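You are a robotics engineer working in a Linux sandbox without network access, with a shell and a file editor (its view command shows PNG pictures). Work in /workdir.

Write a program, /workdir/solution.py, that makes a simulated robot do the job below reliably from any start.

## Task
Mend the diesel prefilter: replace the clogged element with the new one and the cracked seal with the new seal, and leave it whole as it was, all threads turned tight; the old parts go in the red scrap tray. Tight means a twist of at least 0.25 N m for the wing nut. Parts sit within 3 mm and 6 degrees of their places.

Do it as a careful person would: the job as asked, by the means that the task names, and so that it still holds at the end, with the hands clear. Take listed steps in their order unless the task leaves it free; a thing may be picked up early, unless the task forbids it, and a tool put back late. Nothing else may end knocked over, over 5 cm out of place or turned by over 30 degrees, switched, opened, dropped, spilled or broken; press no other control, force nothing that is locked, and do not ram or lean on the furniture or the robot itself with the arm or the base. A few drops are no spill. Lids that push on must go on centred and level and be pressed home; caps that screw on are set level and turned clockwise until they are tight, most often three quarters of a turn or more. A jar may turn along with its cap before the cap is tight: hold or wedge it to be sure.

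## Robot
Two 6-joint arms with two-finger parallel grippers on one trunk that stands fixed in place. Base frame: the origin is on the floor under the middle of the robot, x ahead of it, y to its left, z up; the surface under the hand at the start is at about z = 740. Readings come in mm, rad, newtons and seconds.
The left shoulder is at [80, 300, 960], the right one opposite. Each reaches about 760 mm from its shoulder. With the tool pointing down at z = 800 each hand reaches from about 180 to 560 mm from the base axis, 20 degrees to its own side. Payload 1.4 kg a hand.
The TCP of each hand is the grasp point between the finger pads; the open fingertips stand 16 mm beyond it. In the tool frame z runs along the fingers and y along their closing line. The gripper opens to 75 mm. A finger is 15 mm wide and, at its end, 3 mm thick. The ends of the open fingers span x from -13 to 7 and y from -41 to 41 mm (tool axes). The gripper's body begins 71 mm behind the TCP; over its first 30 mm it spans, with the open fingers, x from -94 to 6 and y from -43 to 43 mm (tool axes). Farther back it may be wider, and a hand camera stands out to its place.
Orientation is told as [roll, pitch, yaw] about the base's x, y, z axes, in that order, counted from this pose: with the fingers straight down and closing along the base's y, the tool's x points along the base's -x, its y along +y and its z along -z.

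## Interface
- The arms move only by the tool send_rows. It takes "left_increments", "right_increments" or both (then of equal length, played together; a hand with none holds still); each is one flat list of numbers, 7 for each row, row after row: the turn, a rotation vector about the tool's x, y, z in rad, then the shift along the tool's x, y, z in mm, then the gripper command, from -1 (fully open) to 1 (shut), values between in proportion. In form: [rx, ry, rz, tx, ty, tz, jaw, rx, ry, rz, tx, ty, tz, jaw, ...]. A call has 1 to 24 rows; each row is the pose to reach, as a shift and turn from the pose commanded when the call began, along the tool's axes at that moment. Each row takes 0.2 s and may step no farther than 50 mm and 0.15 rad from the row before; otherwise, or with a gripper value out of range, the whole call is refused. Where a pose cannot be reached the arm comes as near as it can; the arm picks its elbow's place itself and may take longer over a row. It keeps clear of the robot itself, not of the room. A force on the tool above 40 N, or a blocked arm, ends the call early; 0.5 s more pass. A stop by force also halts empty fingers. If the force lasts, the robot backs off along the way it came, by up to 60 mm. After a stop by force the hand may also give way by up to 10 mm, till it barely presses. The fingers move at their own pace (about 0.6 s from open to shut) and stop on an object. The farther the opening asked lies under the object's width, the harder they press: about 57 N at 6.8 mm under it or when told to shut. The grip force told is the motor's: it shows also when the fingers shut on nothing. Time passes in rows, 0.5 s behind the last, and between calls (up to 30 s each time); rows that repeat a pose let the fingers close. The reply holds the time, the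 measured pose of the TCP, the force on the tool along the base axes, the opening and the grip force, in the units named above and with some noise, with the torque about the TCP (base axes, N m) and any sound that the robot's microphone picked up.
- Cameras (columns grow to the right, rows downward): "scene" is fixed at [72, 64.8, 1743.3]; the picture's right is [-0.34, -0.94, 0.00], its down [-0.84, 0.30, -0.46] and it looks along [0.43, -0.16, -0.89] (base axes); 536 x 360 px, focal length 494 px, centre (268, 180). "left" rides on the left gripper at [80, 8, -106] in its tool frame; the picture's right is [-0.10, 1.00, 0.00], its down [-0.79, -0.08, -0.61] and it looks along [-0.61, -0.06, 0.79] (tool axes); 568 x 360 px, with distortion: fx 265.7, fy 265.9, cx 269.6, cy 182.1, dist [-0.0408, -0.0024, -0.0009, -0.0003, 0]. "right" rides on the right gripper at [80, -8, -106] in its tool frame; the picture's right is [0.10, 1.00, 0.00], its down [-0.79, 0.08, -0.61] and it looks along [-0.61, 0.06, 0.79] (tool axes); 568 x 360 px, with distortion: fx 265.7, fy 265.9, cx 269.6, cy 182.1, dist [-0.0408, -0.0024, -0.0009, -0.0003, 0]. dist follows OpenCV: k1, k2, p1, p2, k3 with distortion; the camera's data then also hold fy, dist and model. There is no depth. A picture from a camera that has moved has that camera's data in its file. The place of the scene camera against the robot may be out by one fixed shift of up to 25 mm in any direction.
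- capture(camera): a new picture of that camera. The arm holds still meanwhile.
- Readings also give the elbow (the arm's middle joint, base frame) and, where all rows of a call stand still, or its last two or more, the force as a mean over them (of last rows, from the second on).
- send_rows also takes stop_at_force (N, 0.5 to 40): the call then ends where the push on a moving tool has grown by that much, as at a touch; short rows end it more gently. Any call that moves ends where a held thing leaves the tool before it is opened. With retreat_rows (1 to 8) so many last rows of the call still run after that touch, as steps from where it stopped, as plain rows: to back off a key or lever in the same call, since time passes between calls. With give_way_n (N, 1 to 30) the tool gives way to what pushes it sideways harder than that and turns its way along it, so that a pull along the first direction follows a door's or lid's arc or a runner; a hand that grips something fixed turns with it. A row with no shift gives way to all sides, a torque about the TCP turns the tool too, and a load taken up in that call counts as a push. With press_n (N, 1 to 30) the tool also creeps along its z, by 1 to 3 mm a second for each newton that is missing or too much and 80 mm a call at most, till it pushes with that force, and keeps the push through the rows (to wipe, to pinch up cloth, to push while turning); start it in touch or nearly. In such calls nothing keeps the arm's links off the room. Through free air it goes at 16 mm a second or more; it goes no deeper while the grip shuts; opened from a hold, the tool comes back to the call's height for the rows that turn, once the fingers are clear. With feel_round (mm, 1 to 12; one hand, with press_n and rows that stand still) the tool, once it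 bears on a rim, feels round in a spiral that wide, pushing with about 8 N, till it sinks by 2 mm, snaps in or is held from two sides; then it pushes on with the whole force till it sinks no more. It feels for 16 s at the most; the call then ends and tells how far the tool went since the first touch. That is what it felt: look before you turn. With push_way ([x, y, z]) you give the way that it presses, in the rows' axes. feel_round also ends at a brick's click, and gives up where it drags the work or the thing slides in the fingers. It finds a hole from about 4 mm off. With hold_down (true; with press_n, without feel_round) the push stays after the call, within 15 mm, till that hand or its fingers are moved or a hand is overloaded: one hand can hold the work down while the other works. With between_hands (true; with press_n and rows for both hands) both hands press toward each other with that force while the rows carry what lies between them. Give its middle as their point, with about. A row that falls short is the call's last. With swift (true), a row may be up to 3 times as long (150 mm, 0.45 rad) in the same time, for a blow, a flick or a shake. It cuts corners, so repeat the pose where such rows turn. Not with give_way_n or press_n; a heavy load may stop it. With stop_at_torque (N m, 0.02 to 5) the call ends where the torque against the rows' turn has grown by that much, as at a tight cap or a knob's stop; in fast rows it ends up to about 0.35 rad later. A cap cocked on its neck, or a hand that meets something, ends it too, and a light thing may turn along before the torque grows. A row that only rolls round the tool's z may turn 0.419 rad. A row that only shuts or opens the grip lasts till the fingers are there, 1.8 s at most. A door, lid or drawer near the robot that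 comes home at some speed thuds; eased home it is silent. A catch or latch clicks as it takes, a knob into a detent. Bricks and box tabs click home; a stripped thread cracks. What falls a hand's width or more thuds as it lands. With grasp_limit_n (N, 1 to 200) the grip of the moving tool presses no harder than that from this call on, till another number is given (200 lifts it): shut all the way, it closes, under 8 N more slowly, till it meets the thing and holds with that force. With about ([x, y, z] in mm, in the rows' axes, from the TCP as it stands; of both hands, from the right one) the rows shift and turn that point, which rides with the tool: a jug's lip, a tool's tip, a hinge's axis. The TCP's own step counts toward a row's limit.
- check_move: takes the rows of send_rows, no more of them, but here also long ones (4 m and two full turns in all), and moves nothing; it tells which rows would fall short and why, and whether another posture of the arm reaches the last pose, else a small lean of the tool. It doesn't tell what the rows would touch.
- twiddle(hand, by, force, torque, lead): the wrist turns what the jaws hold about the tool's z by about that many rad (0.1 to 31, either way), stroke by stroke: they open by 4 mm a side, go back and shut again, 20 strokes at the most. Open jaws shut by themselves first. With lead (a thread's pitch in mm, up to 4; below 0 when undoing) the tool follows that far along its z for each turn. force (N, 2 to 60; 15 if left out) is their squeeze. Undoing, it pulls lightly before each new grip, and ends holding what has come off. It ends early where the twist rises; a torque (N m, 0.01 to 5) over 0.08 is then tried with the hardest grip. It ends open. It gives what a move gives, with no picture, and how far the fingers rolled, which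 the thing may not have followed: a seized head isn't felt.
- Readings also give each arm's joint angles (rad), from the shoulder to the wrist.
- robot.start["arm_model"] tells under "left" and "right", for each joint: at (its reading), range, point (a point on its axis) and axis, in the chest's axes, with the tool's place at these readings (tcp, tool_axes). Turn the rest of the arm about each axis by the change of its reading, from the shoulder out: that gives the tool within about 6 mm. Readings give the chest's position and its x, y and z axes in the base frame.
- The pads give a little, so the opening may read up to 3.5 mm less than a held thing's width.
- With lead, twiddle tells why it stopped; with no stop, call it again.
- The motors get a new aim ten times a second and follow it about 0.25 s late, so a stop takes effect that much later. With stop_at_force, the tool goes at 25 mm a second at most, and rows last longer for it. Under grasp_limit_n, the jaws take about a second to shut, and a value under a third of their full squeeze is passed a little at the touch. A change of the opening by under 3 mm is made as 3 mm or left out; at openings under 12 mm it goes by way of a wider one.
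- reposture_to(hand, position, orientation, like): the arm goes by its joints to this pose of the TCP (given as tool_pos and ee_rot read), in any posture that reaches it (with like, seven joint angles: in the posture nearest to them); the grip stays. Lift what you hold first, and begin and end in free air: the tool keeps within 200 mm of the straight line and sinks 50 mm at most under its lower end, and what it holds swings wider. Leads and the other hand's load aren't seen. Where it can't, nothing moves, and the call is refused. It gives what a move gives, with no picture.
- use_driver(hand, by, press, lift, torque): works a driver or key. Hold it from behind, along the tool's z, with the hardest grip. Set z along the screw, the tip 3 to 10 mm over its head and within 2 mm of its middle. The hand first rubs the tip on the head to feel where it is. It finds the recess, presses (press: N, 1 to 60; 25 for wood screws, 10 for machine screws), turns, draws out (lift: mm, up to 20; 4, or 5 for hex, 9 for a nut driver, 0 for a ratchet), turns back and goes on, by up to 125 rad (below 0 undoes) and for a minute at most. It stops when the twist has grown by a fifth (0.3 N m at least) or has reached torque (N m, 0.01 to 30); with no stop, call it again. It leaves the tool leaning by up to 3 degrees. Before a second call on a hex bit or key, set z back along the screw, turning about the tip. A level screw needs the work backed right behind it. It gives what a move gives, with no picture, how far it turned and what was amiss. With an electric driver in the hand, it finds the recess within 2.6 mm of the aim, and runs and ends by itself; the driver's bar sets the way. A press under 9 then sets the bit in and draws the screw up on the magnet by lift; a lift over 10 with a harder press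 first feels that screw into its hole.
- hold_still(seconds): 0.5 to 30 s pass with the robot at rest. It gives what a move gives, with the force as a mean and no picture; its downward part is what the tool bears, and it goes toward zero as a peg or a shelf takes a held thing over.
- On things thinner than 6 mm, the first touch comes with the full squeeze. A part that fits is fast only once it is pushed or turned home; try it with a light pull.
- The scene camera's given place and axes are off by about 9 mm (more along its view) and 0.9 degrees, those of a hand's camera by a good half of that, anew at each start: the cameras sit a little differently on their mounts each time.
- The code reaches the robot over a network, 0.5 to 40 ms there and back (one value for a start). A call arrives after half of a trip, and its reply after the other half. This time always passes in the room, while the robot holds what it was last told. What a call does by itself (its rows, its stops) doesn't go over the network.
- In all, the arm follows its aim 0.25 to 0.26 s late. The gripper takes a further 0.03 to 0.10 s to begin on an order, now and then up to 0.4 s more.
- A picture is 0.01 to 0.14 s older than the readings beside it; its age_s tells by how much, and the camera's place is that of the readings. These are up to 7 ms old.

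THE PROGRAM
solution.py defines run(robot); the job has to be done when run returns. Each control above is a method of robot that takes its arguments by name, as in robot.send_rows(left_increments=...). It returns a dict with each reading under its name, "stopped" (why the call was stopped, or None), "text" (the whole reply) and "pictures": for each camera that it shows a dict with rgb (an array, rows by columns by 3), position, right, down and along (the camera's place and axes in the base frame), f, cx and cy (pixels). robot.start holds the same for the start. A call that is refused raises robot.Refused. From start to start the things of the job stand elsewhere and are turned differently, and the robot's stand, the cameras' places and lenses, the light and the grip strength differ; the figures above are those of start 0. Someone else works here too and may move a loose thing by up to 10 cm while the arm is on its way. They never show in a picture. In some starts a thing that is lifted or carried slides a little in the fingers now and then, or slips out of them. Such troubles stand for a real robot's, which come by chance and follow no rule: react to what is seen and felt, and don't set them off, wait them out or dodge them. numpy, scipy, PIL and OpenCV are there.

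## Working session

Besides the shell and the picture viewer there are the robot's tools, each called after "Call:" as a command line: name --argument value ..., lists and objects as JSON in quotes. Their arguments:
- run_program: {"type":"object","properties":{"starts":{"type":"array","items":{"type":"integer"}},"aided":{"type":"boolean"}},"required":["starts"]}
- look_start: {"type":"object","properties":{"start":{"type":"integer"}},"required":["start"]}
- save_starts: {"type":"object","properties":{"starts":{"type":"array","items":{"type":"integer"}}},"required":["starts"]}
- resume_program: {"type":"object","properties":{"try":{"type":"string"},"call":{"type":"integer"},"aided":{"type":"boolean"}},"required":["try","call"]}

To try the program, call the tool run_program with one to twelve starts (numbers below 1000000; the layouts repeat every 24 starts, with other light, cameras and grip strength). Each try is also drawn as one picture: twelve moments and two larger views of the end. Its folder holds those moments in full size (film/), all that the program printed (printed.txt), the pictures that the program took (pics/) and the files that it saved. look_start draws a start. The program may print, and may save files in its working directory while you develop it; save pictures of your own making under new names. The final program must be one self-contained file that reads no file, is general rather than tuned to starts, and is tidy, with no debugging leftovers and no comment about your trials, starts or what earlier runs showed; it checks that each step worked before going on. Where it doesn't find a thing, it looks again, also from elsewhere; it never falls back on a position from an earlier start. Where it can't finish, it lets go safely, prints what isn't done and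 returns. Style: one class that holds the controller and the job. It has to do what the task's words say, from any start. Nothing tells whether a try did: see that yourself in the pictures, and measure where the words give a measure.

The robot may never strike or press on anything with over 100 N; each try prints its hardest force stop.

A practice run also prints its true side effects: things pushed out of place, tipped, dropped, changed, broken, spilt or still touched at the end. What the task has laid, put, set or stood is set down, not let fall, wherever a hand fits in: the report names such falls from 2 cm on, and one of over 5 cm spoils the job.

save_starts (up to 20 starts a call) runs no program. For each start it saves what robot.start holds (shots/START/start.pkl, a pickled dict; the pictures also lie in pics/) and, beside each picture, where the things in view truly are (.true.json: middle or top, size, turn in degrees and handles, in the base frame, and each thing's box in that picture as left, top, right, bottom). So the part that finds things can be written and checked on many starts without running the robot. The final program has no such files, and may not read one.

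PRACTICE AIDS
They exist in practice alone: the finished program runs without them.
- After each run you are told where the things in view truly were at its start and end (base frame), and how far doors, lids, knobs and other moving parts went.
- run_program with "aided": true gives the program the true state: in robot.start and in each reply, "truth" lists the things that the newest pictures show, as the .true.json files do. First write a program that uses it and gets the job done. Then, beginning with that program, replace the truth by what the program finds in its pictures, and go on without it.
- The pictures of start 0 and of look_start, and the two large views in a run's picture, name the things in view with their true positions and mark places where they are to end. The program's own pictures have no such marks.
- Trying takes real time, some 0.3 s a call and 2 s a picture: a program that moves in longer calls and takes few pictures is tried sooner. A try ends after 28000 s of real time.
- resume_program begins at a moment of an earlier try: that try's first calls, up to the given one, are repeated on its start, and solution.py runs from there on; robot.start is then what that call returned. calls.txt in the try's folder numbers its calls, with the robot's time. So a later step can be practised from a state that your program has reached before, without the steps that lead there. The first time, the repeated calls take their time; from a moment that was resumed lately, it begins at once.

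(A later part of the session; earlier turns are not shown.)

```bash
cd /workdir && cat src/10_head.py src/20_shapes.py src/25_parts.py src/30_class.py
```

```text
"""Mend the diesel prefilter: new element, new seal, old parts into the scrap tray.

The filter is bolted down, so it serves as the landmark on which both arms and their
cameras are calibrated. Every part is found by its colours, measured by its edges,
and measured again in the fingers before it is threaded over the stud.
Lengths are in mm, angles in rad, poses are 4 x 4 matrices.
"""
from itertools import product
from types import SimpleNamespace

import cv2
import numpy as np
from scipy.spatial.transform import Rotation

HANDS = ("right", "left")
BENCH = 740.0
OPEN = 75.0
DEGREE = np.pi / 180
X, Y, Z = np.eye(3)


# ---------------------------------------------------------------- poses

def frame(turn=(0, 0, 0), shift=(0, 0, 0)):
    """Pose(s) from rotation vector(s) and shift(s)."""
    turn, shift = np.broadcast_arrays(np.asarray(turn, float), np.asarray(shift, float))
    pose = np.zeros(turn.shape[:-1] + (4, 4))
    matrices = Rotation.from_rotvec(turn.reshape(-1, 3).copy()).as_matrix()
    pose[..., :3, :3] = matrices.reshape(turn.shape[:-1] + (3, 3))
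    pose[..., :3, 3] = shift
    pose[..., 3, 3] = 1
    return pose


def shifted(shift):
    return frame(shift=shift)


def turned(axis, angle):
    return frame(turn=np.multiply.outer(angle, axis))


def step(change):
    """Pose(s) from six numbers: the shift, then the rotation vector."""
    return frame(change[..., 3:], change[..., :3])


def gap(first, second):
    """The six numbers that lead from the first pose to the second, in the first one's axes."""
    between = np.linalg.inv(first) @ second
    turn = Rotation.from_matrix(between[..., :3, :3].reshape(-1, 3, 3)).as_rotvec()
    return np.concatenate([between[..., :3, 3], turn.reshape(between.shape[:-2] + (3,))], -1)


def carry(pose, points):
    """Points given in a pose's axes, in the axes outside it."""
    return np.atleast_2d(points) @ np.swapaxes(pose[..., :3, :3], -1, -2) + pose[..., None, :3, 3]


def unit(vectors):
    return vectors / (np.linalg.norm(vectors, axis=-1, keepdims=True) + 1e-12)


def wrap(angle, period=2 * np.pi):
    return (angle + period / 2) % period - period / 2


def bearing(vector):
    return np.arctan2(vector[..., 1], vector[..., 0])


def lean(pose):
    """The angle between a pose's z and the vertical."""
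    return np.arccos(np.clip(pose[..., 2, 2], -1, 1))


def tool_pose(position, heading, tilt=0.0):
    """The tool pointing down, its camera looking along the heading, tilted toward the heading."""
    return shifted(position) @ turned(Z, heading) @ turned(Y, np.pi - np.asarray(tilt))


def spread(shift, turn):
    """Covariance of a pose from its standard deviations."""
    return np.diag(np.r_[np.broadcast_to(shift, 3), np.broadcast_to(turn, 3)] ** 2.0)


def grid(*axes):
    return np.stack(np.meshgrid(*axes, indexing="ij"), -1).reshape(-1, len(axes)).astype(float)


# ---------------------------------------------------------------- shapes
# An edge is a row of nine numbers: point, direction, and the colour change that is
# expected when it is crossed from left to right (all zero: any change).

BRIGHTER = np.array([0.33, 0.34, 0.33])
WARMER = np.array([0.8, 0.2, -1.0])
REDDER = np.array([1.0, -1.0, 0.0])
ANY = np.zeros(3)
WOOD, GREY, WHITE, DARK, RED, BLUE, GREEN, YELLOW, NOT_WOOD = range(9)

FINGER_OUTLINE = np.array([
    (6.4, 20.5, -46), (6.1, 13.3, -28), (5.2, 7.3, -11), (5.2, 5.5, 0), (5.05, 2.7, 15.5),
    (4.5, 1.6, 16), (4.5, 0.25, 16), (-6.5, 0.25, 15.8), (-15.7, 0.1, 5), (-28.6, 0.75, -10),
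    (-48.3, 2.1, -32)])


def line(start, end, count, change):
    start, end = np.asarray(start, float), np.asarray(end, float)
    points = start + np.outer((np.arange(count) + 0.7) / (count + 0.4), end - start)
    return np.c_[points, np.tile(np.r_[unit(end - start), change], (count, 1))]


def circle(radius, height, count, centre=(0, 0)):
    angle = (np.arange(count) + 0.5) * 2 * np.pi / count
    return np.c_[centre[0] + radius * np.cos(angle), centre[1] + radius * np.sin(angle),
                 np.full(count, height)]


def rim(radius, height, count, change, centre=(0, 0)):
    return np.c_[circle(radius, height, count, centre), np.cross(Z, circle(1, 0, count)),
                 np.tile(change, (count, 1))]


def flanks(radius, foot, top, eye, count, change):
    """The two lines along which an upright cylinder is seen to end."""
    half = np.arccos(min(1.0, radius / (np.hypot(*eye[:2]) + 1e-9)))
    if half < 0.4:
        return np.zeros((0, 9))
    left, right = (radius * np.array([np.cos(a), np.sin(a)])
                   for a in (bearing(eye) + half, bearing(eye) - half))
    return np.r_[line([*left, foot], [*left, top], count, change),
                 line([*right, top], [*right, foot], count, change)]


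def slab(low, high, eye, spacing, change):
    """The outline of a flat box between two corners."""
    corners = np.array([low[:2], (high[0], low[1]), high[:2], (low[0], high[1])], float)
    sides = []
    for start, end in zip(corners, np.roll(corners, -1, 0)):
        along = end - start
        height = low[2] if (eye[:2] - start) @ (along[1], -along[0]) > 0 else high[2]
        count = int(np.linalg.norm(along) / spacing)
        sides.append(line([*start, height], [*end, height], count, change))
    return np.concatenate(sides)


def hoop(radius, thickness, height, eye, count, change):
    """The outer and inner outline of a ring of round section."""
    outer = rim(radius, height, count, change)
    inner = outer * np.repeat([1, -1, 1], 3)
    across = thickness * unit(np.cross(outer[:, 3:6], eye - outer[:, :3]))
    outer[:, :3] += across
    inner[:, :3] -= across
    return np.r_[outer, inner]


def behind(points, eye, cylinder, grown=0.0):
    """Which points an upright cylinder (x, y, radius, foot, top) hides from the eye."""
    x, y, radius, foot, top = cylinder
    ray = eye - points + 1e-9
    ends = (np.array([[foot - grown], [top + grown]]) - points[:, 2]) / ray[:, 2]
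    first, last = np.maximum(ends.min(0), 0), np.minimum(ends.max(0), 1)
    offset = points[:, :2] - (x, y)
    nearest = np.clip(-(offset * ray[:, :2]).sum(1) / (ray[:, :2] ** 2).sum(1), first, last)
    miss = np.linalg.norm(offset + nearest[:, None] * ray[:, :2], axis=1)
    return (first < last) & (miss < radius + grown)


def patch(points, colour, weight, normals=(0, 0, 0)):
    """Rows of point, outward normal (zero: seen from all sides), colour and weight."""
    points = np.atleast_2d(points)
    return np.c_[points, np.broadcast_to(normals, points.shape),
                 np.tile([colour, weight / len(points)], (len(points), 1))]


def finger_edges(opening):
    edges = []
    for side in (1, -1):
        outline = (FINGER_OUTLINE + Y * opening / 2) * (1, side, 1)
        edges += [line(a, b, 4, side * BRIGHTER) for a, b in zip(outline, outline[1:])]
    return np.concatenate(edges)


def head_edges(eye):
    washers = [rim(7.95, 10, 10, -BRIGHTER, centre) for centre in product((-37, 37), (-62, 62))]
    return np.concatenate([
        slab((-49.5, -74.55, 3.2), (49.5, 74.55, 7.4), eye, 5, WARMER),
        slab((-47.95, -45.1, 9.1), (-36.15, 45.1, 9.1), eye, 3.9, -BRIGHTER),
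        rim(33.6, 34, 16, ANY), *washers])


def bowl_edges(eye):
    return rim(27.75, 92, 48, ANY)


SHAPES = {
    "head": SimpleNamespace(
        edges=head_edges,
        solids=[(0, 0, 33.6, 8, 34), (0, 0, 26, 34, 50), (0, 0, 22, 50, 63), (0, 0, 5, 63, 161)]
        + [(0, y, 9.5, 12, 30) for y in (-66, -54, -41, 41, 54, 66)],
        patches=np.concatenate([
            patch(grid([-2, 2], [-68, -63], [23]), BLUE, 2),
            patch(grid([-2, 2], [63, 68], [23]), RED, 2),
            patch(grid([-42], [-42, 42], [9]), WHITE, 0.5),
            patch(grid([-44, -30, 22, 44], [-69, -50, 50, 69], [8]), GREY, 3),
            patch(grid([-58, 58], [-66, -40, 40, 66], [4]), WOOD, 1.5),
            patch(grid([-42, -25, 25, 42], [-83, 83], [4]), WOOD, 1.5)])),
    "bowl": SimpleNamespace(
        edges=bowl_edges, solids=[(0, 0, 28, 0, 92)],
        patches=np.concatenate([patch(circle(23, 92, 12), GREY, 2, Z)])),
    "nut": SimpleNamespace(
        edges=lambda eye: rim(4.6, 13.8, 12, BRIGHTER), solids=[(0, 0, 9.5, 0, 14)] + [(0, y, 4, 4, 23) for y in (-19, -13, 13, 19)],
        patches=np.concatenate([patch(circle(7, 13, 6), YELLOW, 1, Z)])),
}
SEATS = {"old seal": 50, "new seal": 50, "old element": 63, "new element": 63,
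         "collar": 123, "bowl": 56, "nut": 148}


# ---------------------------------------------------------------- the arms' errors
# What is estimated for each arm, as slices of one vector, and how well it is known beforehand.

OFFSETS, SAG, PLAY, MOUNT, STAND = (slice(6 * i, 6 * i + 6) for i in range(5))
USUAL_ERRORS = np.zeros(30)
USUAL_ERRORS[PLAY] = np.array([-0.11, -0.02, 0, 0, -0.06, -0.02]) * DEGREE
ERROR_SIZES = np.r_[
    np.full(6, 2.2 * DEGREE),
    np.array([0.01, 0.8, 0.8, 0.8, 0.8, 0.01]) * DEGREE,
    np.full(6, 0.06 * DEGREE),
    3.5, 3.5, 7, np.full(3, 0.35 * DEGREE),
    20, 20, 15, 1.2 * DEGREE, 1.2 * DEGREE, 3 * DEGREE]
JOINT_SLACK = np.array([0.06, 0.04, 0.04, 0.06, 0.06, 0.06]) * DEGREE


class PrefilterMender:
    """The controller of both arms, what they see, and the job itself."""

    def __init__(self, robot):
        self.robot = robot
        self.reading = robot.start
        self.arms = [self.build_arm(name) for name in HANDS]
        self.things = {}
        self.random = np.random.default_rng(0)

    # ------------------------------------------------------------ kinematics

    def build_arm(self, name):
        """An arm's link lengths, joint ranges and state, from the model in the first reading."""
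        model, used = self.reading["arm_model"][name], [0, 1, 3, 4, 5, 6]
        chest = np.array(self.reading["chest position"])
        points, axes = np.array(model["point"])[used] + chest, np.array(model["axis"])[used]
        tool = frame(Rotation.from_matrix(np.transpose(model["tool_axes"])).as_rotvec(),
                     model["tcp"] + chest)
        shoulder = np.r_[points[0, :2], points[1, 2]]
        wrist = points[5] + axes[5] * ((points[4] - points[5]) @ axes[5])
        arm = SimpleNamespace(
            name=name, side=np.sign(shoulder[1]), shoulder=shoulder,
            links=np.linalg.norm(np.diff([shoulder, *points[1:4], wrist], axis=0), axis=1),
            wrist=carry(np.linalg.inv(tool), wrist)[0], limits=None,
            errors=USUAL_ERRORS.copy(), doubt=np.diag(ERROR_SIZES ** 2),
            sightings=[], finger_sightings=[], play=np.zeros(6), slack=np.zeros(6),
            gain=np.ones(3, np.float32), width=OPEN, load=None, hold=None)
        joints = self.inverse(arm, tool)[0]
        own_axes = gap(tool, self.forward(arm, joints + 0.1 * np.eye(6)))[:, 3:] @ tool[:3, :3].T
        sense = np.sign((own_axes * axes).sum(1))
        room = np.array(model["range"])[used].T - np.array(model["at"])[used]
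        arm.limits = np.sort(joints + sense * room, axis=0)
        arm.aim = self.read_pose(arm)
        arm.joints = self.inverse(arm, arm.aim)[0]
        picture = self.reading["pictures"][name]
        axes = np.c_[picture["right"], picture["down"], picture["along"]]
        camera = frame(Rotation.from_matrix(axes).as_rotvec(), picture["position"])
        arm.mount = np.linalg.inv(arm.aim) @ camera
        return arm

    def read(self, arm, what):
        return np.array(self.reading[f"{arm.name}_{what}"], float)

    def read_pose(self, arm):
        turn = Rotation.from_euler("xyz", self.read(arm, "ee_rot")).as_rotvec()
        return frame(turn, self.read(arm, "tool_pos")) @ turned(Y, np.pi)

    @staticmethod
    def forward(arm, joints):
        """The tool's pose at these joint angles, for a faultless arm."""
        pitches = np.cumsum(joints[..., 1:4], -1)
        out = arm.links[0] + np.sin(pitches) @ arm.links[1:]
        up = np.cos(pitches) @ arm.links[1:]
        return (frame(np.multiply.outer(joints[..., 0], Z), arm.shoulder)
                @ frame(np.multiply.outer(pitches[..., 2], Y), np.stack([out, 0 * out, up], -1))
                @ turned(X, joints[..., 4]) @ turned(Z, joints[..., 5]) @ shifted(-arm.wrist))

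    @staticmethod
    def inverse(arm, pose):
        """Joint angles for a pose, and the angle left to the nearest limit (negative: no reach)."""
        wrist = carry(pose, arm.wrist)[..., 0, :] - arm.shoulder
        swing = bearing(wrist)
        local = turned(Z, -swing) @ pose
        pitch = np.arctan2(local[..., 0, 2], local[..., 2, 2]) % (2 * np.pi)
        inset, upper, fore, hand = arm.links
        out = np.hypot(wrist[..., 0], wrist[..., 1]) - inset - hand * np.sin(pitch)
        up = wrist[..., 2] - hand * np.cos(pitch)
        stretch = (out ** 2 + up ** 2 - upper ** 2 - fore ** 2) / (2 * upper * fore)
        elbow = np.arccos(np.clip(stretch, -1, 1))
        lift = np.arctan2(out, up) - np.arctan2(fore * np.sin(elbow), upper + fore * np.cos(elbow))
        joints = np.stack([swing, lift, elbow, pitch - lift - elbow,
                           -np.arcsin(np.clip(local[..., 1, 2], -1, 1)),
                           np.arctan2(local[..., 1, 0], local[..., 1, 1])], -1)
        if arm.limits is None:
            return joints, None
        room = np.minimum(joints - arm.limits[0], arm.limits[1] - joints).min(-1)
        return joints, np.minimum(room, elbow - 0.3)

    @staticmethod
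    def joint_errors(errors, joints, play):
        """How far the joints truly stand from their readings: offset, sag and play."""
        upper, fore, hand = np.moveaxis(np.sin(np.cumsum(joints[..., 1:4], -1)), -1, 0)
        weight = np.stack([0 * hand, 0.55 * upper + 0.4 * fore + 0.1 * hand, fore + 0.3 * hand,
                           hand, np.sin(joints[..., 4]), 0 * hand], -1)
        return errors[OFFSETS] + errors[SAG] * weight + errors[PLAY] * play

    @staticmethod
    def stand(arm, errors):
        return shifted(arm.shoulder) @ step(errors[STAND]) @ shifted(-arm.shoulder)

    def true_pose(self, arm, errors, joints, play):
        true_joints = joints + self.joint_errors(errors, joints, play)
        return self.stand(arm, errors) @ self.forward(arm, true_joints)

    def tool(self, arm):
        """Where the tool truly is."""
        return self.true_pose(arm, arm.errors, arm.joints + arm.slack, arm.play)

    def solve(self, arm, pose):
        """The joint readings at which the tool truly has this pose, and the room to the limits."""
        true_joints, room = self.inverse(arm, np.linalg.inv(self.stand(arm, arm.errors)) @ pose)
        joints = true_joints
        for _ in range(2):
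            joints = true_joints - self.joint_errors(arm.errors, joints, arm.play)
        joints = joints - arm.slack
        spare = np.minimum(joints - arm.limits[0], arm.limits[1] - joints).min(-1)
        return joints, np.minimum(np.minimum(spare, joints[..., 2] - 0.3), room)

    # ------------------------------------------------------------ moving

    def note(self, reply):
        """Take in a reply's readings."""
        self.reading = reply
        for arm in self.arms:
            joints = self.inverse(arm, self.read_pose(arm))[0]
            self.track(arm, joints)

    @staticmethod
    def track(arm, joints):
        """Follow on which side each joint's play is taken up."""
        moved = joints - arm.joints
        arm.play = np.clip(arm.play + moved / 0.004, -1, 1)
        arm.slack = arm.slack * np.exp(-np.abs(moved).max() / 0.5)
        arm.joints = joints

    def send(self, arm, path, widths=None, **options):
        """Play a path of joint angles, one row each. Returns why it was stopped, or None."""
        poses = self.forward(arm, np.asarray(path))
        widths = np.full(len(poses), arm.width) if widths is None else np.asarray(widths, float)
        for first in range(0, len(poses), 24):
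            part = slice(first, first + 24)
            rows = gap(arm.aim, poses[part])
            rows = np.c_[rows[:, 3:], rows[:, :3], np.clip(1 - 2 * widths[part] / OPEN, -1, 1)]
            reply = self.robot.send_rows(**{f"{arm.name}_increments": rows.ravel().tolist()},
                                         **options)
            arm.aim, arm.width = poses[part][-1], widths[part][-1]
            adrift = reply["stopped"] or "press_n" in options or "give_way_n" in options
            if not adrift and np.abs(path[part][-1] - arm.joints).max() > 0.05:
                self.reading = reply
                lag = self.inverse(arm, self.read_pose(arm))[0] - path[part][-1]
                for joints in path[part]:
                    self.track(arm, joints + lag)
            self.note(reply)
            if adrift:
                arm.aim = self.read_pose(arm)
            if reply["stopped"]:
                return reply["stopped"]
        return None

    def aimed_joints(self, arm):
        return self.inverse(arm, arm.aim)[0]

    def aimed_tool(self, arm):
        """Where the tool would truly be if it followed its command exactly."""
        return self.true_pose(arm, arm.errors, self.aimed_joints(arm) + arm.slack, arm.play)

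    def paced(self, arm, corners, pace):
        """Rows along a path of joint angles, none longer than the pace."""
        corners = np.vstack([self.aimed_joints(arm), corners])
        fine = np.vstack([corners[:1]] + [np.linspace(a, b, 13)[1:]
                                          for a, b in zip(corners, corners[1:])])
        poses = self.forward(arm, fine)
        steps = np.linalg.norm(gap(poses[:-1], poses[1:]).reshape(-1, 2, 3), axis=2)
        time = np.r_[0, np.cumsum((steps / (pace, 0.135)).max(1) + 1e-9)]
        moments = np.linspace(0, time[-1], int(np.ceil(time[-1])) + 1)[1:]
        return np.transpose([np.interp(moments, time, column) for column in fine.T])

    def glide(self, arm, goal, pace=20.0, rest=0, **options):
        """Move the tool in a straight line."""
        start = self.aimed_tool(arm)
        poses = start @ step(np.outer(np.linspace(0, 1, 9)[1:], gap(start, goal)))
        path = self.paced(arm, self.solve(arm, poses)[0], pace)
        return self.send(arm, np.vstack([path] + [path[-1:]] * rest), **options)

    def settle(self, arm, goal, tolerance, point=(0, 0, 0), tries=8):
        """Nudge the free arm against its friction until a point on the tool is at its goal."""
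        for attempt in range(tries + 1):
            tool = self.tool(arm)
            miss = (carry(goal, point) - carry(tool, point))[0] * (1, 1, 0.4)
            if np.linalg.norm(miss) < tolerance and np.linalg.norm(gap(tool, goal)[3:]) < 0.015:
                return True
            if attempt < tries:
                change = self.solve(arm, goal)[0] - arm.joints
                arm.aim = self.read_pose(arm)
                self.send(arm, self.paced(arm, arm.joints + change, 20))
                arm.aim = self.read_pose(arm)
        return False

    def jaws(self, arm, width, rows=2, **options):
        """Open or shut the fingers where the hand stands. Returns the opening reached."""
        self.send(arm, np.tile(self.aimed_joints(arm), (rows, 1)), [width] * rows, **options)
        return float(self.read(arm, "opening"))
```

```bash
cd /workdir && cat src/40_vision.py dev/mk dev/rec.py dev/x1.py dev/e4.py
```

```text
    # ------------------------------------------------------------ seeing

    def look(self, arm):
        """A picture of this arm's camera, its colours set by the wood of the bench."""
        picture = self.robot.capture(camera=arm.name)["pictures"][arm.name]
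        image = cv2.GaussianBlur(np.asarray(picture["rgb"], np.float32), (0, 0), 0.6)
        red, blue = self.tints(image)
        wood = (red > 0.12) & (red < 0.5) & (blue < -0.2) & (blue > -0.7) & (image[..., 0] > 60)
        if wood.mean() > 0.05:
            arm.gain = np.float32([163, 125, 86]) / np.median(image[wood], axis=0)
        view = SimpleNamespace(arm=arm, lens=picture, image=image * arm.gain, colours=None,
                               joints=arm.joints, play=arm.play, slack=arm.slack,
                               opening=float(self.read(arm, "opening")))
        view.clear = self.clear_of_fingers(view)
        return view

    @staticmethod
    def tints(image):
        logs = np.log(image + 10)
        return logs[..., 0] - logs[..., 1], logs[..., 2] - logs[..., 1]

    def colours(self, view):
        """For each colour and pixel: 1 where it is that colour, -1 where not, 0 where unknown."""
        if view.colours is None:
            red, blue = self.tints(view.image)
            light = view.image.mean(2)
            grey = (0.24 - np.hypot(red - 0.02, blue + 0.02)) / 0.06
            wood = np.minimum((1 - np.hypot((red - 0.29) / 0.2, (blue + 0.38) / 0.2)) / 0.25,
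                              (light - 55) / 15)
            maps = np.clip([
                wood, grey, np.minimum(grey, (light - 125) / 25), (62 - light) / 15,
                np.minimum(red - 0.58, blue + 0.38) / 0.1,
                np.minimum((blue - 0.25) / 0.1, (light - 42) / 10),
                np.minimum(-0.15 - red, -0.15 - blue) / 0.1,
                np.minimum(-0.6 - blue, 0.7 - red) / 0.08, -wood], -1, 1)
            maps = np.array([cv2.GaussianBlur(layer, (0, 0), 1.0) for layer in maps])
            view.colours = np.pad(maps * view.clear, ((0, 0), (1, 1), (1, 1)))
        return view.colours

    def view_tool(self, view):
        return self.true_pose(view.arm, view.arm.errors, view.joints + view.slack, view.play)

    def camera(self, view):
        return self.view_tool(view) @ view.arm.mount @ step(view.arm.errors[MOUNT])

    @staticmethod
    def project(view, points):
        """Pixels of points given in the camera's axes."""
        lens = view.lens
        depth = np.maximum(points[..., 2], 0.6 * np.hypot(points[..., 0], points[..., 1]) + 1e-6)
        x, y = points[..., 0] / depth, points[..., 1] / depth
        k1, k2, p1, p2, k3 = lens["dist"]
        square = x * x + y * y
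        scale = 1 + square * (k1 + square * (k2 + square * k3))
        column = lens["f"] * (x * scale + 2 * p1 * x * y + p2 * (square + 2 * x * x))
        row = lens["fy"] * (y * scale + 2 * p2 * x * y + p1 * (square + 2 * y * y))
        return np.stack([column + lens["cx"] - 0.5, row + lens["cy"] - 0.5], -1)

    def clear_of_fingers(self, view):
        """The pixels that the gripper leaves free."""
        to_camera = np.linalg.inv(view.arm.mount @ step(view.arm.errors[MOUNT]))
        finger = np.r_[[(7, 31, -73), (7, 25, -55)], FINGER_OUTLINE, [(-90, 2, -71)]]
        outlines = [(finger + Y * view.opening / 2) * (1, side, 1) for side in (1, -1)]
        outlines.append([(7, -62, -69), (7, 62, -69), (7, 62, -130), (7, -62, -130)])
        covered = np.zeros(view.image.shape[:2], np.uint8)
        for outline in outlines:
            pixels = self.project(view, carry(to_camera, outline))
            cv2.fillPoly(covered, [np.round(pixels).astype(np.int32)], 1)
        covered[[0, -1]] = covered[:, [0, -1]] = 1
        return cv2.dilate(covered, np.ones((7, 7), np.uint8)) == 0

    def in_sight(self, view, points, but=()):
        """Which points the camera sees past the fingers and past the known things."""
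        camera = self.camera(view)
        pixels = self.project(view, carry(np.linalg.inv(camera), points))
        pixels = np.clip(np.round(pixels), 0, np.array(view.clear.shape[::-1]) - 1).astype(int)
        seen = view.clear[pixels[:, 1], pixels[:, 0]]
        things = dict(self.things)
        if view.arm.load:
            things[view.arm.load] = self.view_tool(view) @ view.arm.hold
        for name, pose in things.items():
            if name not in but:
                local = carry(np.linalg.inv(pose), np.r_[points, [camera[:3, 3]]])
                for solid in SHAPES[name].solids:
                    seen &= ~behind(local[:-1], local[-1], solid, 1.5) | self.touches(local[:-1], solid)
                    seen &= ~behind(local[:-1], local[-1], solid, -0.7)
        return seen

    @staticmethod
    def touches(points, solid):
        x, y, radius, foot, top = solid
        return ((np.hypot(points[:, 0] - x, points[:, 1] - y) < radius + 2)
                & (points[:, 2] > foot - 2) & (points[:, 2] < top + 2))

    def visible_edges(self, view, name, pose):
        """A thing's edges that this view can show, in the thing's axes."""
        eye = carry(np.linalg.inv(pose), self.camera(view)[:3, 3])[0]
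        edges = SHAPES[name].edges(eye)
        seen = self.in_sight(view, carry(pose, edges[:, :3]), but=[name])
        for solid in SHAPES[name].solids:
            seen &= ~behind(edges[:, :3], eye, solid, -0.7)
        return edges[seen]

    def trace(self, view, relative, edges, reach):
        """Search across each edge. Returns the pixels found, their normals, and which count."""
        pixels = self.project(view, carry(relative, edges[:, :3]))
        along = unit(self.project(view, carry(relative, edges[:, :3] + 0.1 * edges[:, 3:6]))
                     - pixels)
        normals = along[:, ::-1] * (-1, 1)
        offsets = np.arange(-reach - 1, reach + 1.01, 0.25)
        across = pixels[:, None] + offsets[:, None] * normals[:, None]
        profile = sum(cv2.remap(view.image, np.float32(across + k * along[:, None]), None,
                                cv2.INTER_LINEAR, borderMode=cv2.BORDER_REPLICATE)
                      for k in (-1, 0, 1)) / 3
        slope, offsets = (profile[:, 6:] - profile[:, :-6]) / 1.5, offsets[3:-3]
        strength = np.where(edges[:, 6:].any(1)[:, None], (slope * edges[:, None, 6:]).sum(2),
                            np.linalg.norm(slope, axis=2) / np.sqrt(3))
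        before, at, after = strength[:, :-2], strength[:, 1:-1], strength[:, 2:]
        merit = at * (at >= before) * (at >= after) * np.exp(-0.5 * (offsets[1:-1] / reach) ** 2)
        best = np.arange(len(edges)), merit.argmax(1)
        fine = (before - after)[best] / (2 * (before - 2 * at + after)[best] - 1e-9)
        found = offsets[1:-1][best[1]] + 0.25 * np.clip(fine, -1, 1)
        return pixels + found[:, None] * normals, normals, merit[best] > 3

    def align(self, views, edges_of, expected, doubt, start=None, reaches=(5, 3, 2, 1.5)):
        """Fit a pose to the edges in the views, given where it is expected and how surely.

        Returns the pose, the share and number of edges that match, and what the pictures
        alone tell: an information matrix and their pull away from the fitted pose.
        """
        pose, prior = expected if start is None else start, np.linalg.inv(doubt)
        for reach in reaches:
            misses, slopes, found = [np.zeros(0)], [np.zeros((0, 6))], [np.zeros(0, bool)]
            for view in views:
                edges = edges_of(view, pose)
                if len(edges):
                    relative = np.linalg.inv(self.camera(view)) @ pose
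                    pixels, normals, good = self.trace(view, relative, edges, reach)
                    trials = relative @ step(np.r_[np.zeros((1, 6)), 1e-4 * np.eye(6)])
                    miss = ((self.project(view, carry(trials, edges[:, :3])) - pixels)
                            * normals).sum(2)
                    misses.append(miss[0])
                    slopes.append((miss[1:] - miss[0]).T / 1e-4)
                    found.append(good)
            miss, slope, found = map(np.concatenate, (misses, slopes, found))
            change, back = np.zeros(6), gap(pose, expected)
            for scale in np.geomspace(reach, reach / 4, 6):
                weight = 1.5 * found / (1 + ((miss + slope @ change) / scale) ** 2)
                information = slope.T @ (slope * weight[:, None])
                change = np.linalg.solve(information + prior,
                                         prior @ back - slope.T @ (weight * miss))
            pose, miss = pose @ step(change), miss + slope @ change
        matched = found & (np.abs(miss) < 0.9)
        return SimpleNamespace(pose=pose, share=matched.sum() / max(len(miss), 1),
                               count=matched.sum(), information=information,
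                               pull=-slope.T @ (weight * miss))

    def likeness(self, views, patches, poses):
        """How well the colours in the views suit each pose, from -1 to 1."""
        total = np.zeros(len(poses))
        for view, first in product(views, range(0, len(poses), 4000)):
            relative = np.linalg.inv(self.camera(view)) @ poses[first:first + 4000]
            points = carry(relative, patches[:, :3])
            normals = patches[:, 3:6] @ np.swapaxes(relative[:, :3, :3], 1, 2)
            maps = self.colours(view)
            pixels = np.clip(self.project(view, points) + 1.5, 0,
                             np.array(maps.shape[:0:-1]) - 1).astype(int)
            weights = patches[:, 7] * ((normals * points).sum(2) <= 0)
            values = maps[patches[:, 6].astype(int), pixels[..., 1], pixels[..., 0]]
            total[first:first + 4000] += (values * weights).sum(1) / weights.sum(1)
        return total / len(views)

    def home_in(self, views, patches, pose, doubt):
        """The pose near this one that suits the colours best, by narrowing random trials."""
        mean, cloud, prior = np.zeros(6), doubt, np.linalg.inv(doubt)
        for _ in range(7):
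            trials = mean + self.random.normal(size=(600, 6)) @ np.linalg.cholesky(cloud).T
            trials[0] = mean
            merit = (self.likeness(views, patches, pose @ step(trials))
                     - 0.004 * ((trials @ prior) * trials).sum(1))
            best = trials[np.argsort(-merit)[:30]]
            mean, cloud = best[:10].mean(0), np.cov(best.T) + 0.002 * doubt
        return pose @ step(mean)

    # ------------------------------------------------------------ calibrating

    def sight_fingers(self, view):
        """Measure from the open fingers how the camera sits on the hand."""
        arm, tool, edges = view.arm, self.view_tool(view), finger_edges(view.opening)
        swings = gap(np.eye(4), arm.mount @ step(np.diag(ERROR_SIZES[MOUNT]))
                     @ np.linalg.inv(arm.mount))
        starts = [(0, 0, 0)] if arm.finger_sightings else product((-1.2, 0, 1.2), repeat=3)
        fits = [self.align([view], lambda *_: edges, tool, swings.T @ swings,
                           tool @ step(np.array(start) @ swings[:3]), (12, 7, 4, 2, 1.5))
                for start in starts]
        fit = max(fits, key=lambda fit: fit.share)
        if fit.share > 0.7:
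            arm.finger_sightings.append(self.sighting(view, fit, spread(0.1, 0.001)))
            self.calibrate(arm)
            view.clear = self.clear_of_fingers(view)

    def sighting(self, view, fit, slack):
        """What a fit tells about the arm: a pose seen from the camera, and its weight."""
        doubt = np.linalg.inv(fit.information + np.linalg.inv(spread(30, 0.3)))
        seen = np.linalg.inv(self.camera(view)) @ fit.pose
        return SimpleNamespace(joints=view.joints, play=view.play, seen=seen,
                               bias=doubt @ fit.pull,
                               weight=np.linalg.inv(np.linalg.cholesky(doubt + slack)))

    def head_miss(self, arm, errors, joints, play, seen):
        """How far from its place the head appears with these errors."""
        camera = self.true_pose(arm, errors, joints, play) @ arm.mount @ step(errors[MOUNT])
        return gap(self.things["head"], camera @ seen)

    def calibrate(self, arm):
        """Estimate the arm's errors from all sightings of the head and of the fingers."""
        def stacked(sightings, field):
            return np.array([getattr(sighting, field) for sighting in sightings])

        def misses(errors):
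            rows = [gap(np.eye(4), arm.mount @ step(errors[MOUNT]) @ sighting.seen)
                    for sighting in arm.finger_sightings]
            if arm.sightings:
                rows += list(self.head_miss(arm, errors, *(
                    stacked(arm.sightings, field) for field in ("joints", "play", "seen"))))
            return np.einsum("nij,nj->ni", weights, rows + biases)

        everything = arm.finger_sightings + arm.sightings
        weights, biases = stacked(everything, "weight"), stacked(everything, "bias")
        for attempt in range(3):
            miss = misses(arm.errors)
            trust = np.repeat(1 / (1 + (miss ** 2).sum(1) / 20 * (attempt > 0)), 6)
            slope = np.transpose([(misses(arm.errors + 1e-3 * nudge) - miss).ravel() / 1e-3
                                  for nudge in np.diag(ERROR_SIZES)])
            doubt = np.linalg.inv(slope.T @ (slope * trust[:, None]) + np.eye(30))
            pull = slope.T @ (trust * miss.ravel()) + (arm.errors - USUAL_ERRORS) / ERROR_SIZES
            arm.errors = arm.errors - ERROR_SIZES * (doubt @ pull)
        arm.doubt = doubt * np.outer(ERROR_SIZES, ERROR_SIZES)

    def sight_head(self, view, stack=("head",)):
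        """Fix the camera's place by the filter's head, and by parts that sit centred on it."""
        arm, head = view.arm, self.things["head"]

        def edges_of(view, pose):
            known = dict(self.things)
            moved = pose @ np.linalg.inv(head)
            self.things = {name: moved @ place for name, place in known.items()}
            edges = [self.visible_edges(view, name, self.things[name])
                     + SEATS.get(name, 0) * np.eye(9)[2] for name in stack]
            self.things = known
            return np.concatenate(edges)

        seen = np.linalg.inv(self.camera(view)) @ head
        joints = view.joints + view.slack
        by_errors = np.transpose([self.head_miss(arm, arm.errors + nudge, joints, view.play, seen)
                                  for nudge in 1e-5 * np.eye(30)]) / 1e-5
        by_slack = self.head_miss(arm, arm.errors, joints + np.diag(JOINT_SLACK), view.play, seen).T
        doubt = by_errors @ arm.doubt @ by_errors.T + 6 * by_slack @ by_slack.T + spread(0.3, 0.001)
        start = head
        if np.trace(doubt[:3, :3]) > 4 ** 2:
            patches = np.concatenate([SHAPES[name].patches + SEATS.get(name, 0) * np.eye(8)[2]
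                                      for name in stack])
            start = self.home_in([view], patches, head, doubt)
        fit = self.align([view], edges_of, head, doubt, start, (7, 5, 3, 2, 1.5))
        if fit.share < 0.6 or fit.count < 45:
            return False
        sighting = self.sighting(view, fit, by_slack @ by_slack.T)
        arm.sightings.append(sighting)
        self.calibrate(arm)
        miss = self.head_miss(arm, arm.errors, view.joints, view.play, sighting.seen)
        miss = sighting.weight.T @ sighting.weight @ (miss + sighting.bias)
        view.slack = -JOINT_SLACK * (by_slack.T @ miss)
        if view.joints is arm.joints:
            arm.slack = view.slack
        return True

    def find_head(self, view):
        """Search a view for the whole filter. Returns its likeness and pose."""
        patches = np.concatenate([SHAPES[name].patches + SEATS.get(name, 0) * np.eye(8)[2]
                                  for name in ("head", "bowl", "nut")])
        ports = patches[np.isin(patches[:, 6], (BLUE, RED))][::4]
        places = grid(np.arange(180, 680, 7), np.arange(-520, 520, 7), [BENCH])
        poses = (shifted(places)[:, None] @ turned(Z, np.arange(30) * np.pi / 15)).reshape(-1, 4, 4)
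        poses = poses[np.argsort(-self.likeness([view], ports * (1, 1, 1, 0, 0, 0, 1, 1), poses))[:12000]]
        merit = self.likeness([view], patches, poses)
        pose = self.home_in([view], patches, poses[merit.argmax()], spread(8, (0.05, 0.05, 0.1)))
        return self.likeness([view], patches, pose[None])[0], pose

    def seat(self, name):
        return self.things["head"] @ shifted(SEATS[name] * Z)

#!/bin/bash
cd /workdir; cat src/[1-8]*.py dev/rec.py $(for f in "$@"; do echo dev/$f; done) > solution.py; python3 -m py_compile solution.py

# ---- development only
import pickle, time, copy, traceback, os
np.set_printoptions(precision=2, suppress=True, linewidth=170)
class Rec:
    def __init__(s, robot):
        s.r = robot; s.start = robot.start; s.Refused = robot.Refused; s.log = [('start', {}, robot.start)]; s.n = 0; s.truth = {}; s.job = None; s.states = {}
        s.take(robot.start)
    def take(s, o):
        for t in o.get('truth') or []: s.truth[t['name']] = t
    def __getattr__(s, name):
        def f(**k):
            if s.job is not None: s.states[s.n] = snapshot(s.job)
            o = getattr(s.r, name)(**k); s.n += 1; s.log.append((name, k, o)); s.take(o); return o
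        return f
    def save(s):
        s.states[s.n] = snapshot(s.job)
        pickle.dump(dict(log=s.log, states=s.states, n=s.n), open('log.pkl', 'wb'))
def snapshot(job):
    d = {k: copy.copy(v) for k, v in vars(job).items() if k not in ('robot', 'reading', 'arms', 'random')}
    d['arms'] = [SimpleNamespace(**{k: copy.copy(v) if isinstance(v, (list, dict)) else v for k, v in vars(a).items()}) for a in job.arms]
    d['reading'] = job.reading; d['random'] = copy.deepcopy(job.random)
    return d
def restore(state, robot, cls=None):
    job = object.__new__(cls or PrefilterMender); vars(job).update(copy.deepcopy(state)); job.robot = robot; return job
def begin(robot, run=None, call=None, cls=None):
    rec = Rec(robot)
    if run:
        job = restore(pickle.load(open(f'/workdir/runs/{run}/log.pkl', 'rb'))['states'][call], rec, cls); rec.n = call
    else: job = (cls or PrefilterMender)(rec)
    rec.job = job
    return job
def show(job, arm, tag=''):
    l = job.reading; h = arm.name; T = job.tool(arm); rel = T[:3, 3] - (job.things['head'][:3, 3] if 'head' in job.things else 0)
    extra = {k: v for k, v in l.items() if not k.startswith(('left_', 'right_', 'chest', 'left joints', 'right joints')) and k not in ('text', 'truth', 'pictures', 'clock', 'stopped', 'arm_model')}
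    lag = job.aimed_tool(arm)[:3, 3] - T[:3, 3]
    print(job.robot.n, tag, f"t={l['clock']}", 'rel', rel.round(1), 'lag', lag.round(1), 'hd %.0f' % np.degrees(bearing(T[:3, 1]) - np.pi / 2), 'F', l[h + '_force'], 'Tz', l[h + '_wrist_torque'][2], 'open', l[h + '_opening'], l[h + '_finger_force'], l['stopped'] or '', extra or '')
def tr(job, *names):
    for n in names:
        t = job.robot.truth.get(n)
        if t: print('     ', n, t['centre'], 'yaw', t['yaw'], 'tilt', t['tilt'], t['foot_top_z'], t['size'])
def setup(job, arms=None, n=6):
    views = []
    for arm in job.arms:
        job.glide(arm, shifted(Z * 50) @ job.tool(arm), 35)
        job.send(arm, job.paced(arm, job.solve(arm, tool_pose([300, arm.side * 190, 1060], -arm.side * 0.75, 0.3))[0], 40)); job.jaws(arm, OPEN, 1)
        v = job.look(arm); t = time.time(); job.sight_fingers(v); t1 = time.time(); m, pose = job.find_head(v); views.append((m, pose, v))
        print(arm.name, 'fingers', len(arm.finger_sightings), arm.errors[MOUNT][:3], 'head %.2f' % m, pose[:3, 3], 'times %.1f %.1f' % (t1 - t, time.time() - t1))
    m, pose, _ = max(views, key=lambda x: x[0])
    job.things['head'] = frame(Z * bearing(pose[:3, 0]), [*pose[:2, 3], BENCH])
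    for k in ('bowl', 'nut'): job.things[k] = job.seat(k)
    for m, _, v in views: print(job.sight_head(v, ('head', 'bowl')))
    for arm in job.arms: job.send(arm, job.paced(arm, job.solve(arm, tool_pose([270, arm.side * 440, 1000], arm.side * .3, 0.2))[0], 45))
    H = job.things['head'][:3, 3]
    for arm in arms or job.arms:
        az = bearing(H - arm.shoulder)
        for yaw, tilt, back, up in [(0, .4, 50, 260), (0, .75, 100, 200), (1.0, .35, 30, 230), (1.6, 0, -10, 200), (0, .15, 0, 200), (-1.0, .35, 30, 230), (-1.6, 0, -10, 200)][:n + 1]:
            for extra in np.arange(0, .8, .1):
                T = shifted(H + 80 * Z) @ turned(Z, az) @ turned(Y, -extra) @ turned(Z, yaw) @ tool_pose([-back, 0, up - 80 + 60 * extra], 0, tilt)
                q, room = job.solve(arm, T)
                if room > .1: break
            job.send(arm, job.paced(arm, q, 40)); job.jaws(arm, OPEN, 1)
            v = job.look(arm); before = job.tool(arm); t = time.time(); job.sight_fingers(v); ok = job.sight_head(v, ('head', 'bowl'))
            print(arm.name, yaw, 'extra %.1f' % extra, ok, len(arm.finger_sightings), 'jump', job.tool(arm)[:3, 3] - before[:3, 3], np.degrees(gap(before, job.tool(arm))[3:]), 'slack', np.degrees(arm.slack), '%.2fs' % (time.time() - t))
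        print((arm.errors / ERROR_SIZES).reshape(5, 6))
        job.send(arm, job.paced(arm, job.solve(arm, [tool_pose(H + [-80, arm.side * 60, 260], az, .3), tool_pose([270, arm.side * 440, 1000], arm.side * .3, 0.2)])[0], 45))
def run(robot):
    job = begin(robot)
    try:
        setup(job); print('calls', job.robot.n)
        R, L = job.arms; H = job.things['head'][:3, 3]
        job.send(L, job.paced(L, job.solve(L, tool_pose(H + [-50, 75, 195], -1.0, 0.7))[0], 40))
        T = job.things['head'] @ tool_pose([0, 0, 205], 0, 0)
        job.send(R, job.paced(R, job.solve(R, [shifted([-50, -50, 20]) @ T, T])[0], 40)); show(job, R); print(job.solve(R, T))
        print(job.settle(R, T, .5)); show(job, R)
        print(job.sight_head(job.look(R), ('head', 'bowl'))); show(job, R)
        job.look(L)
    finally: job.robot.save()
```

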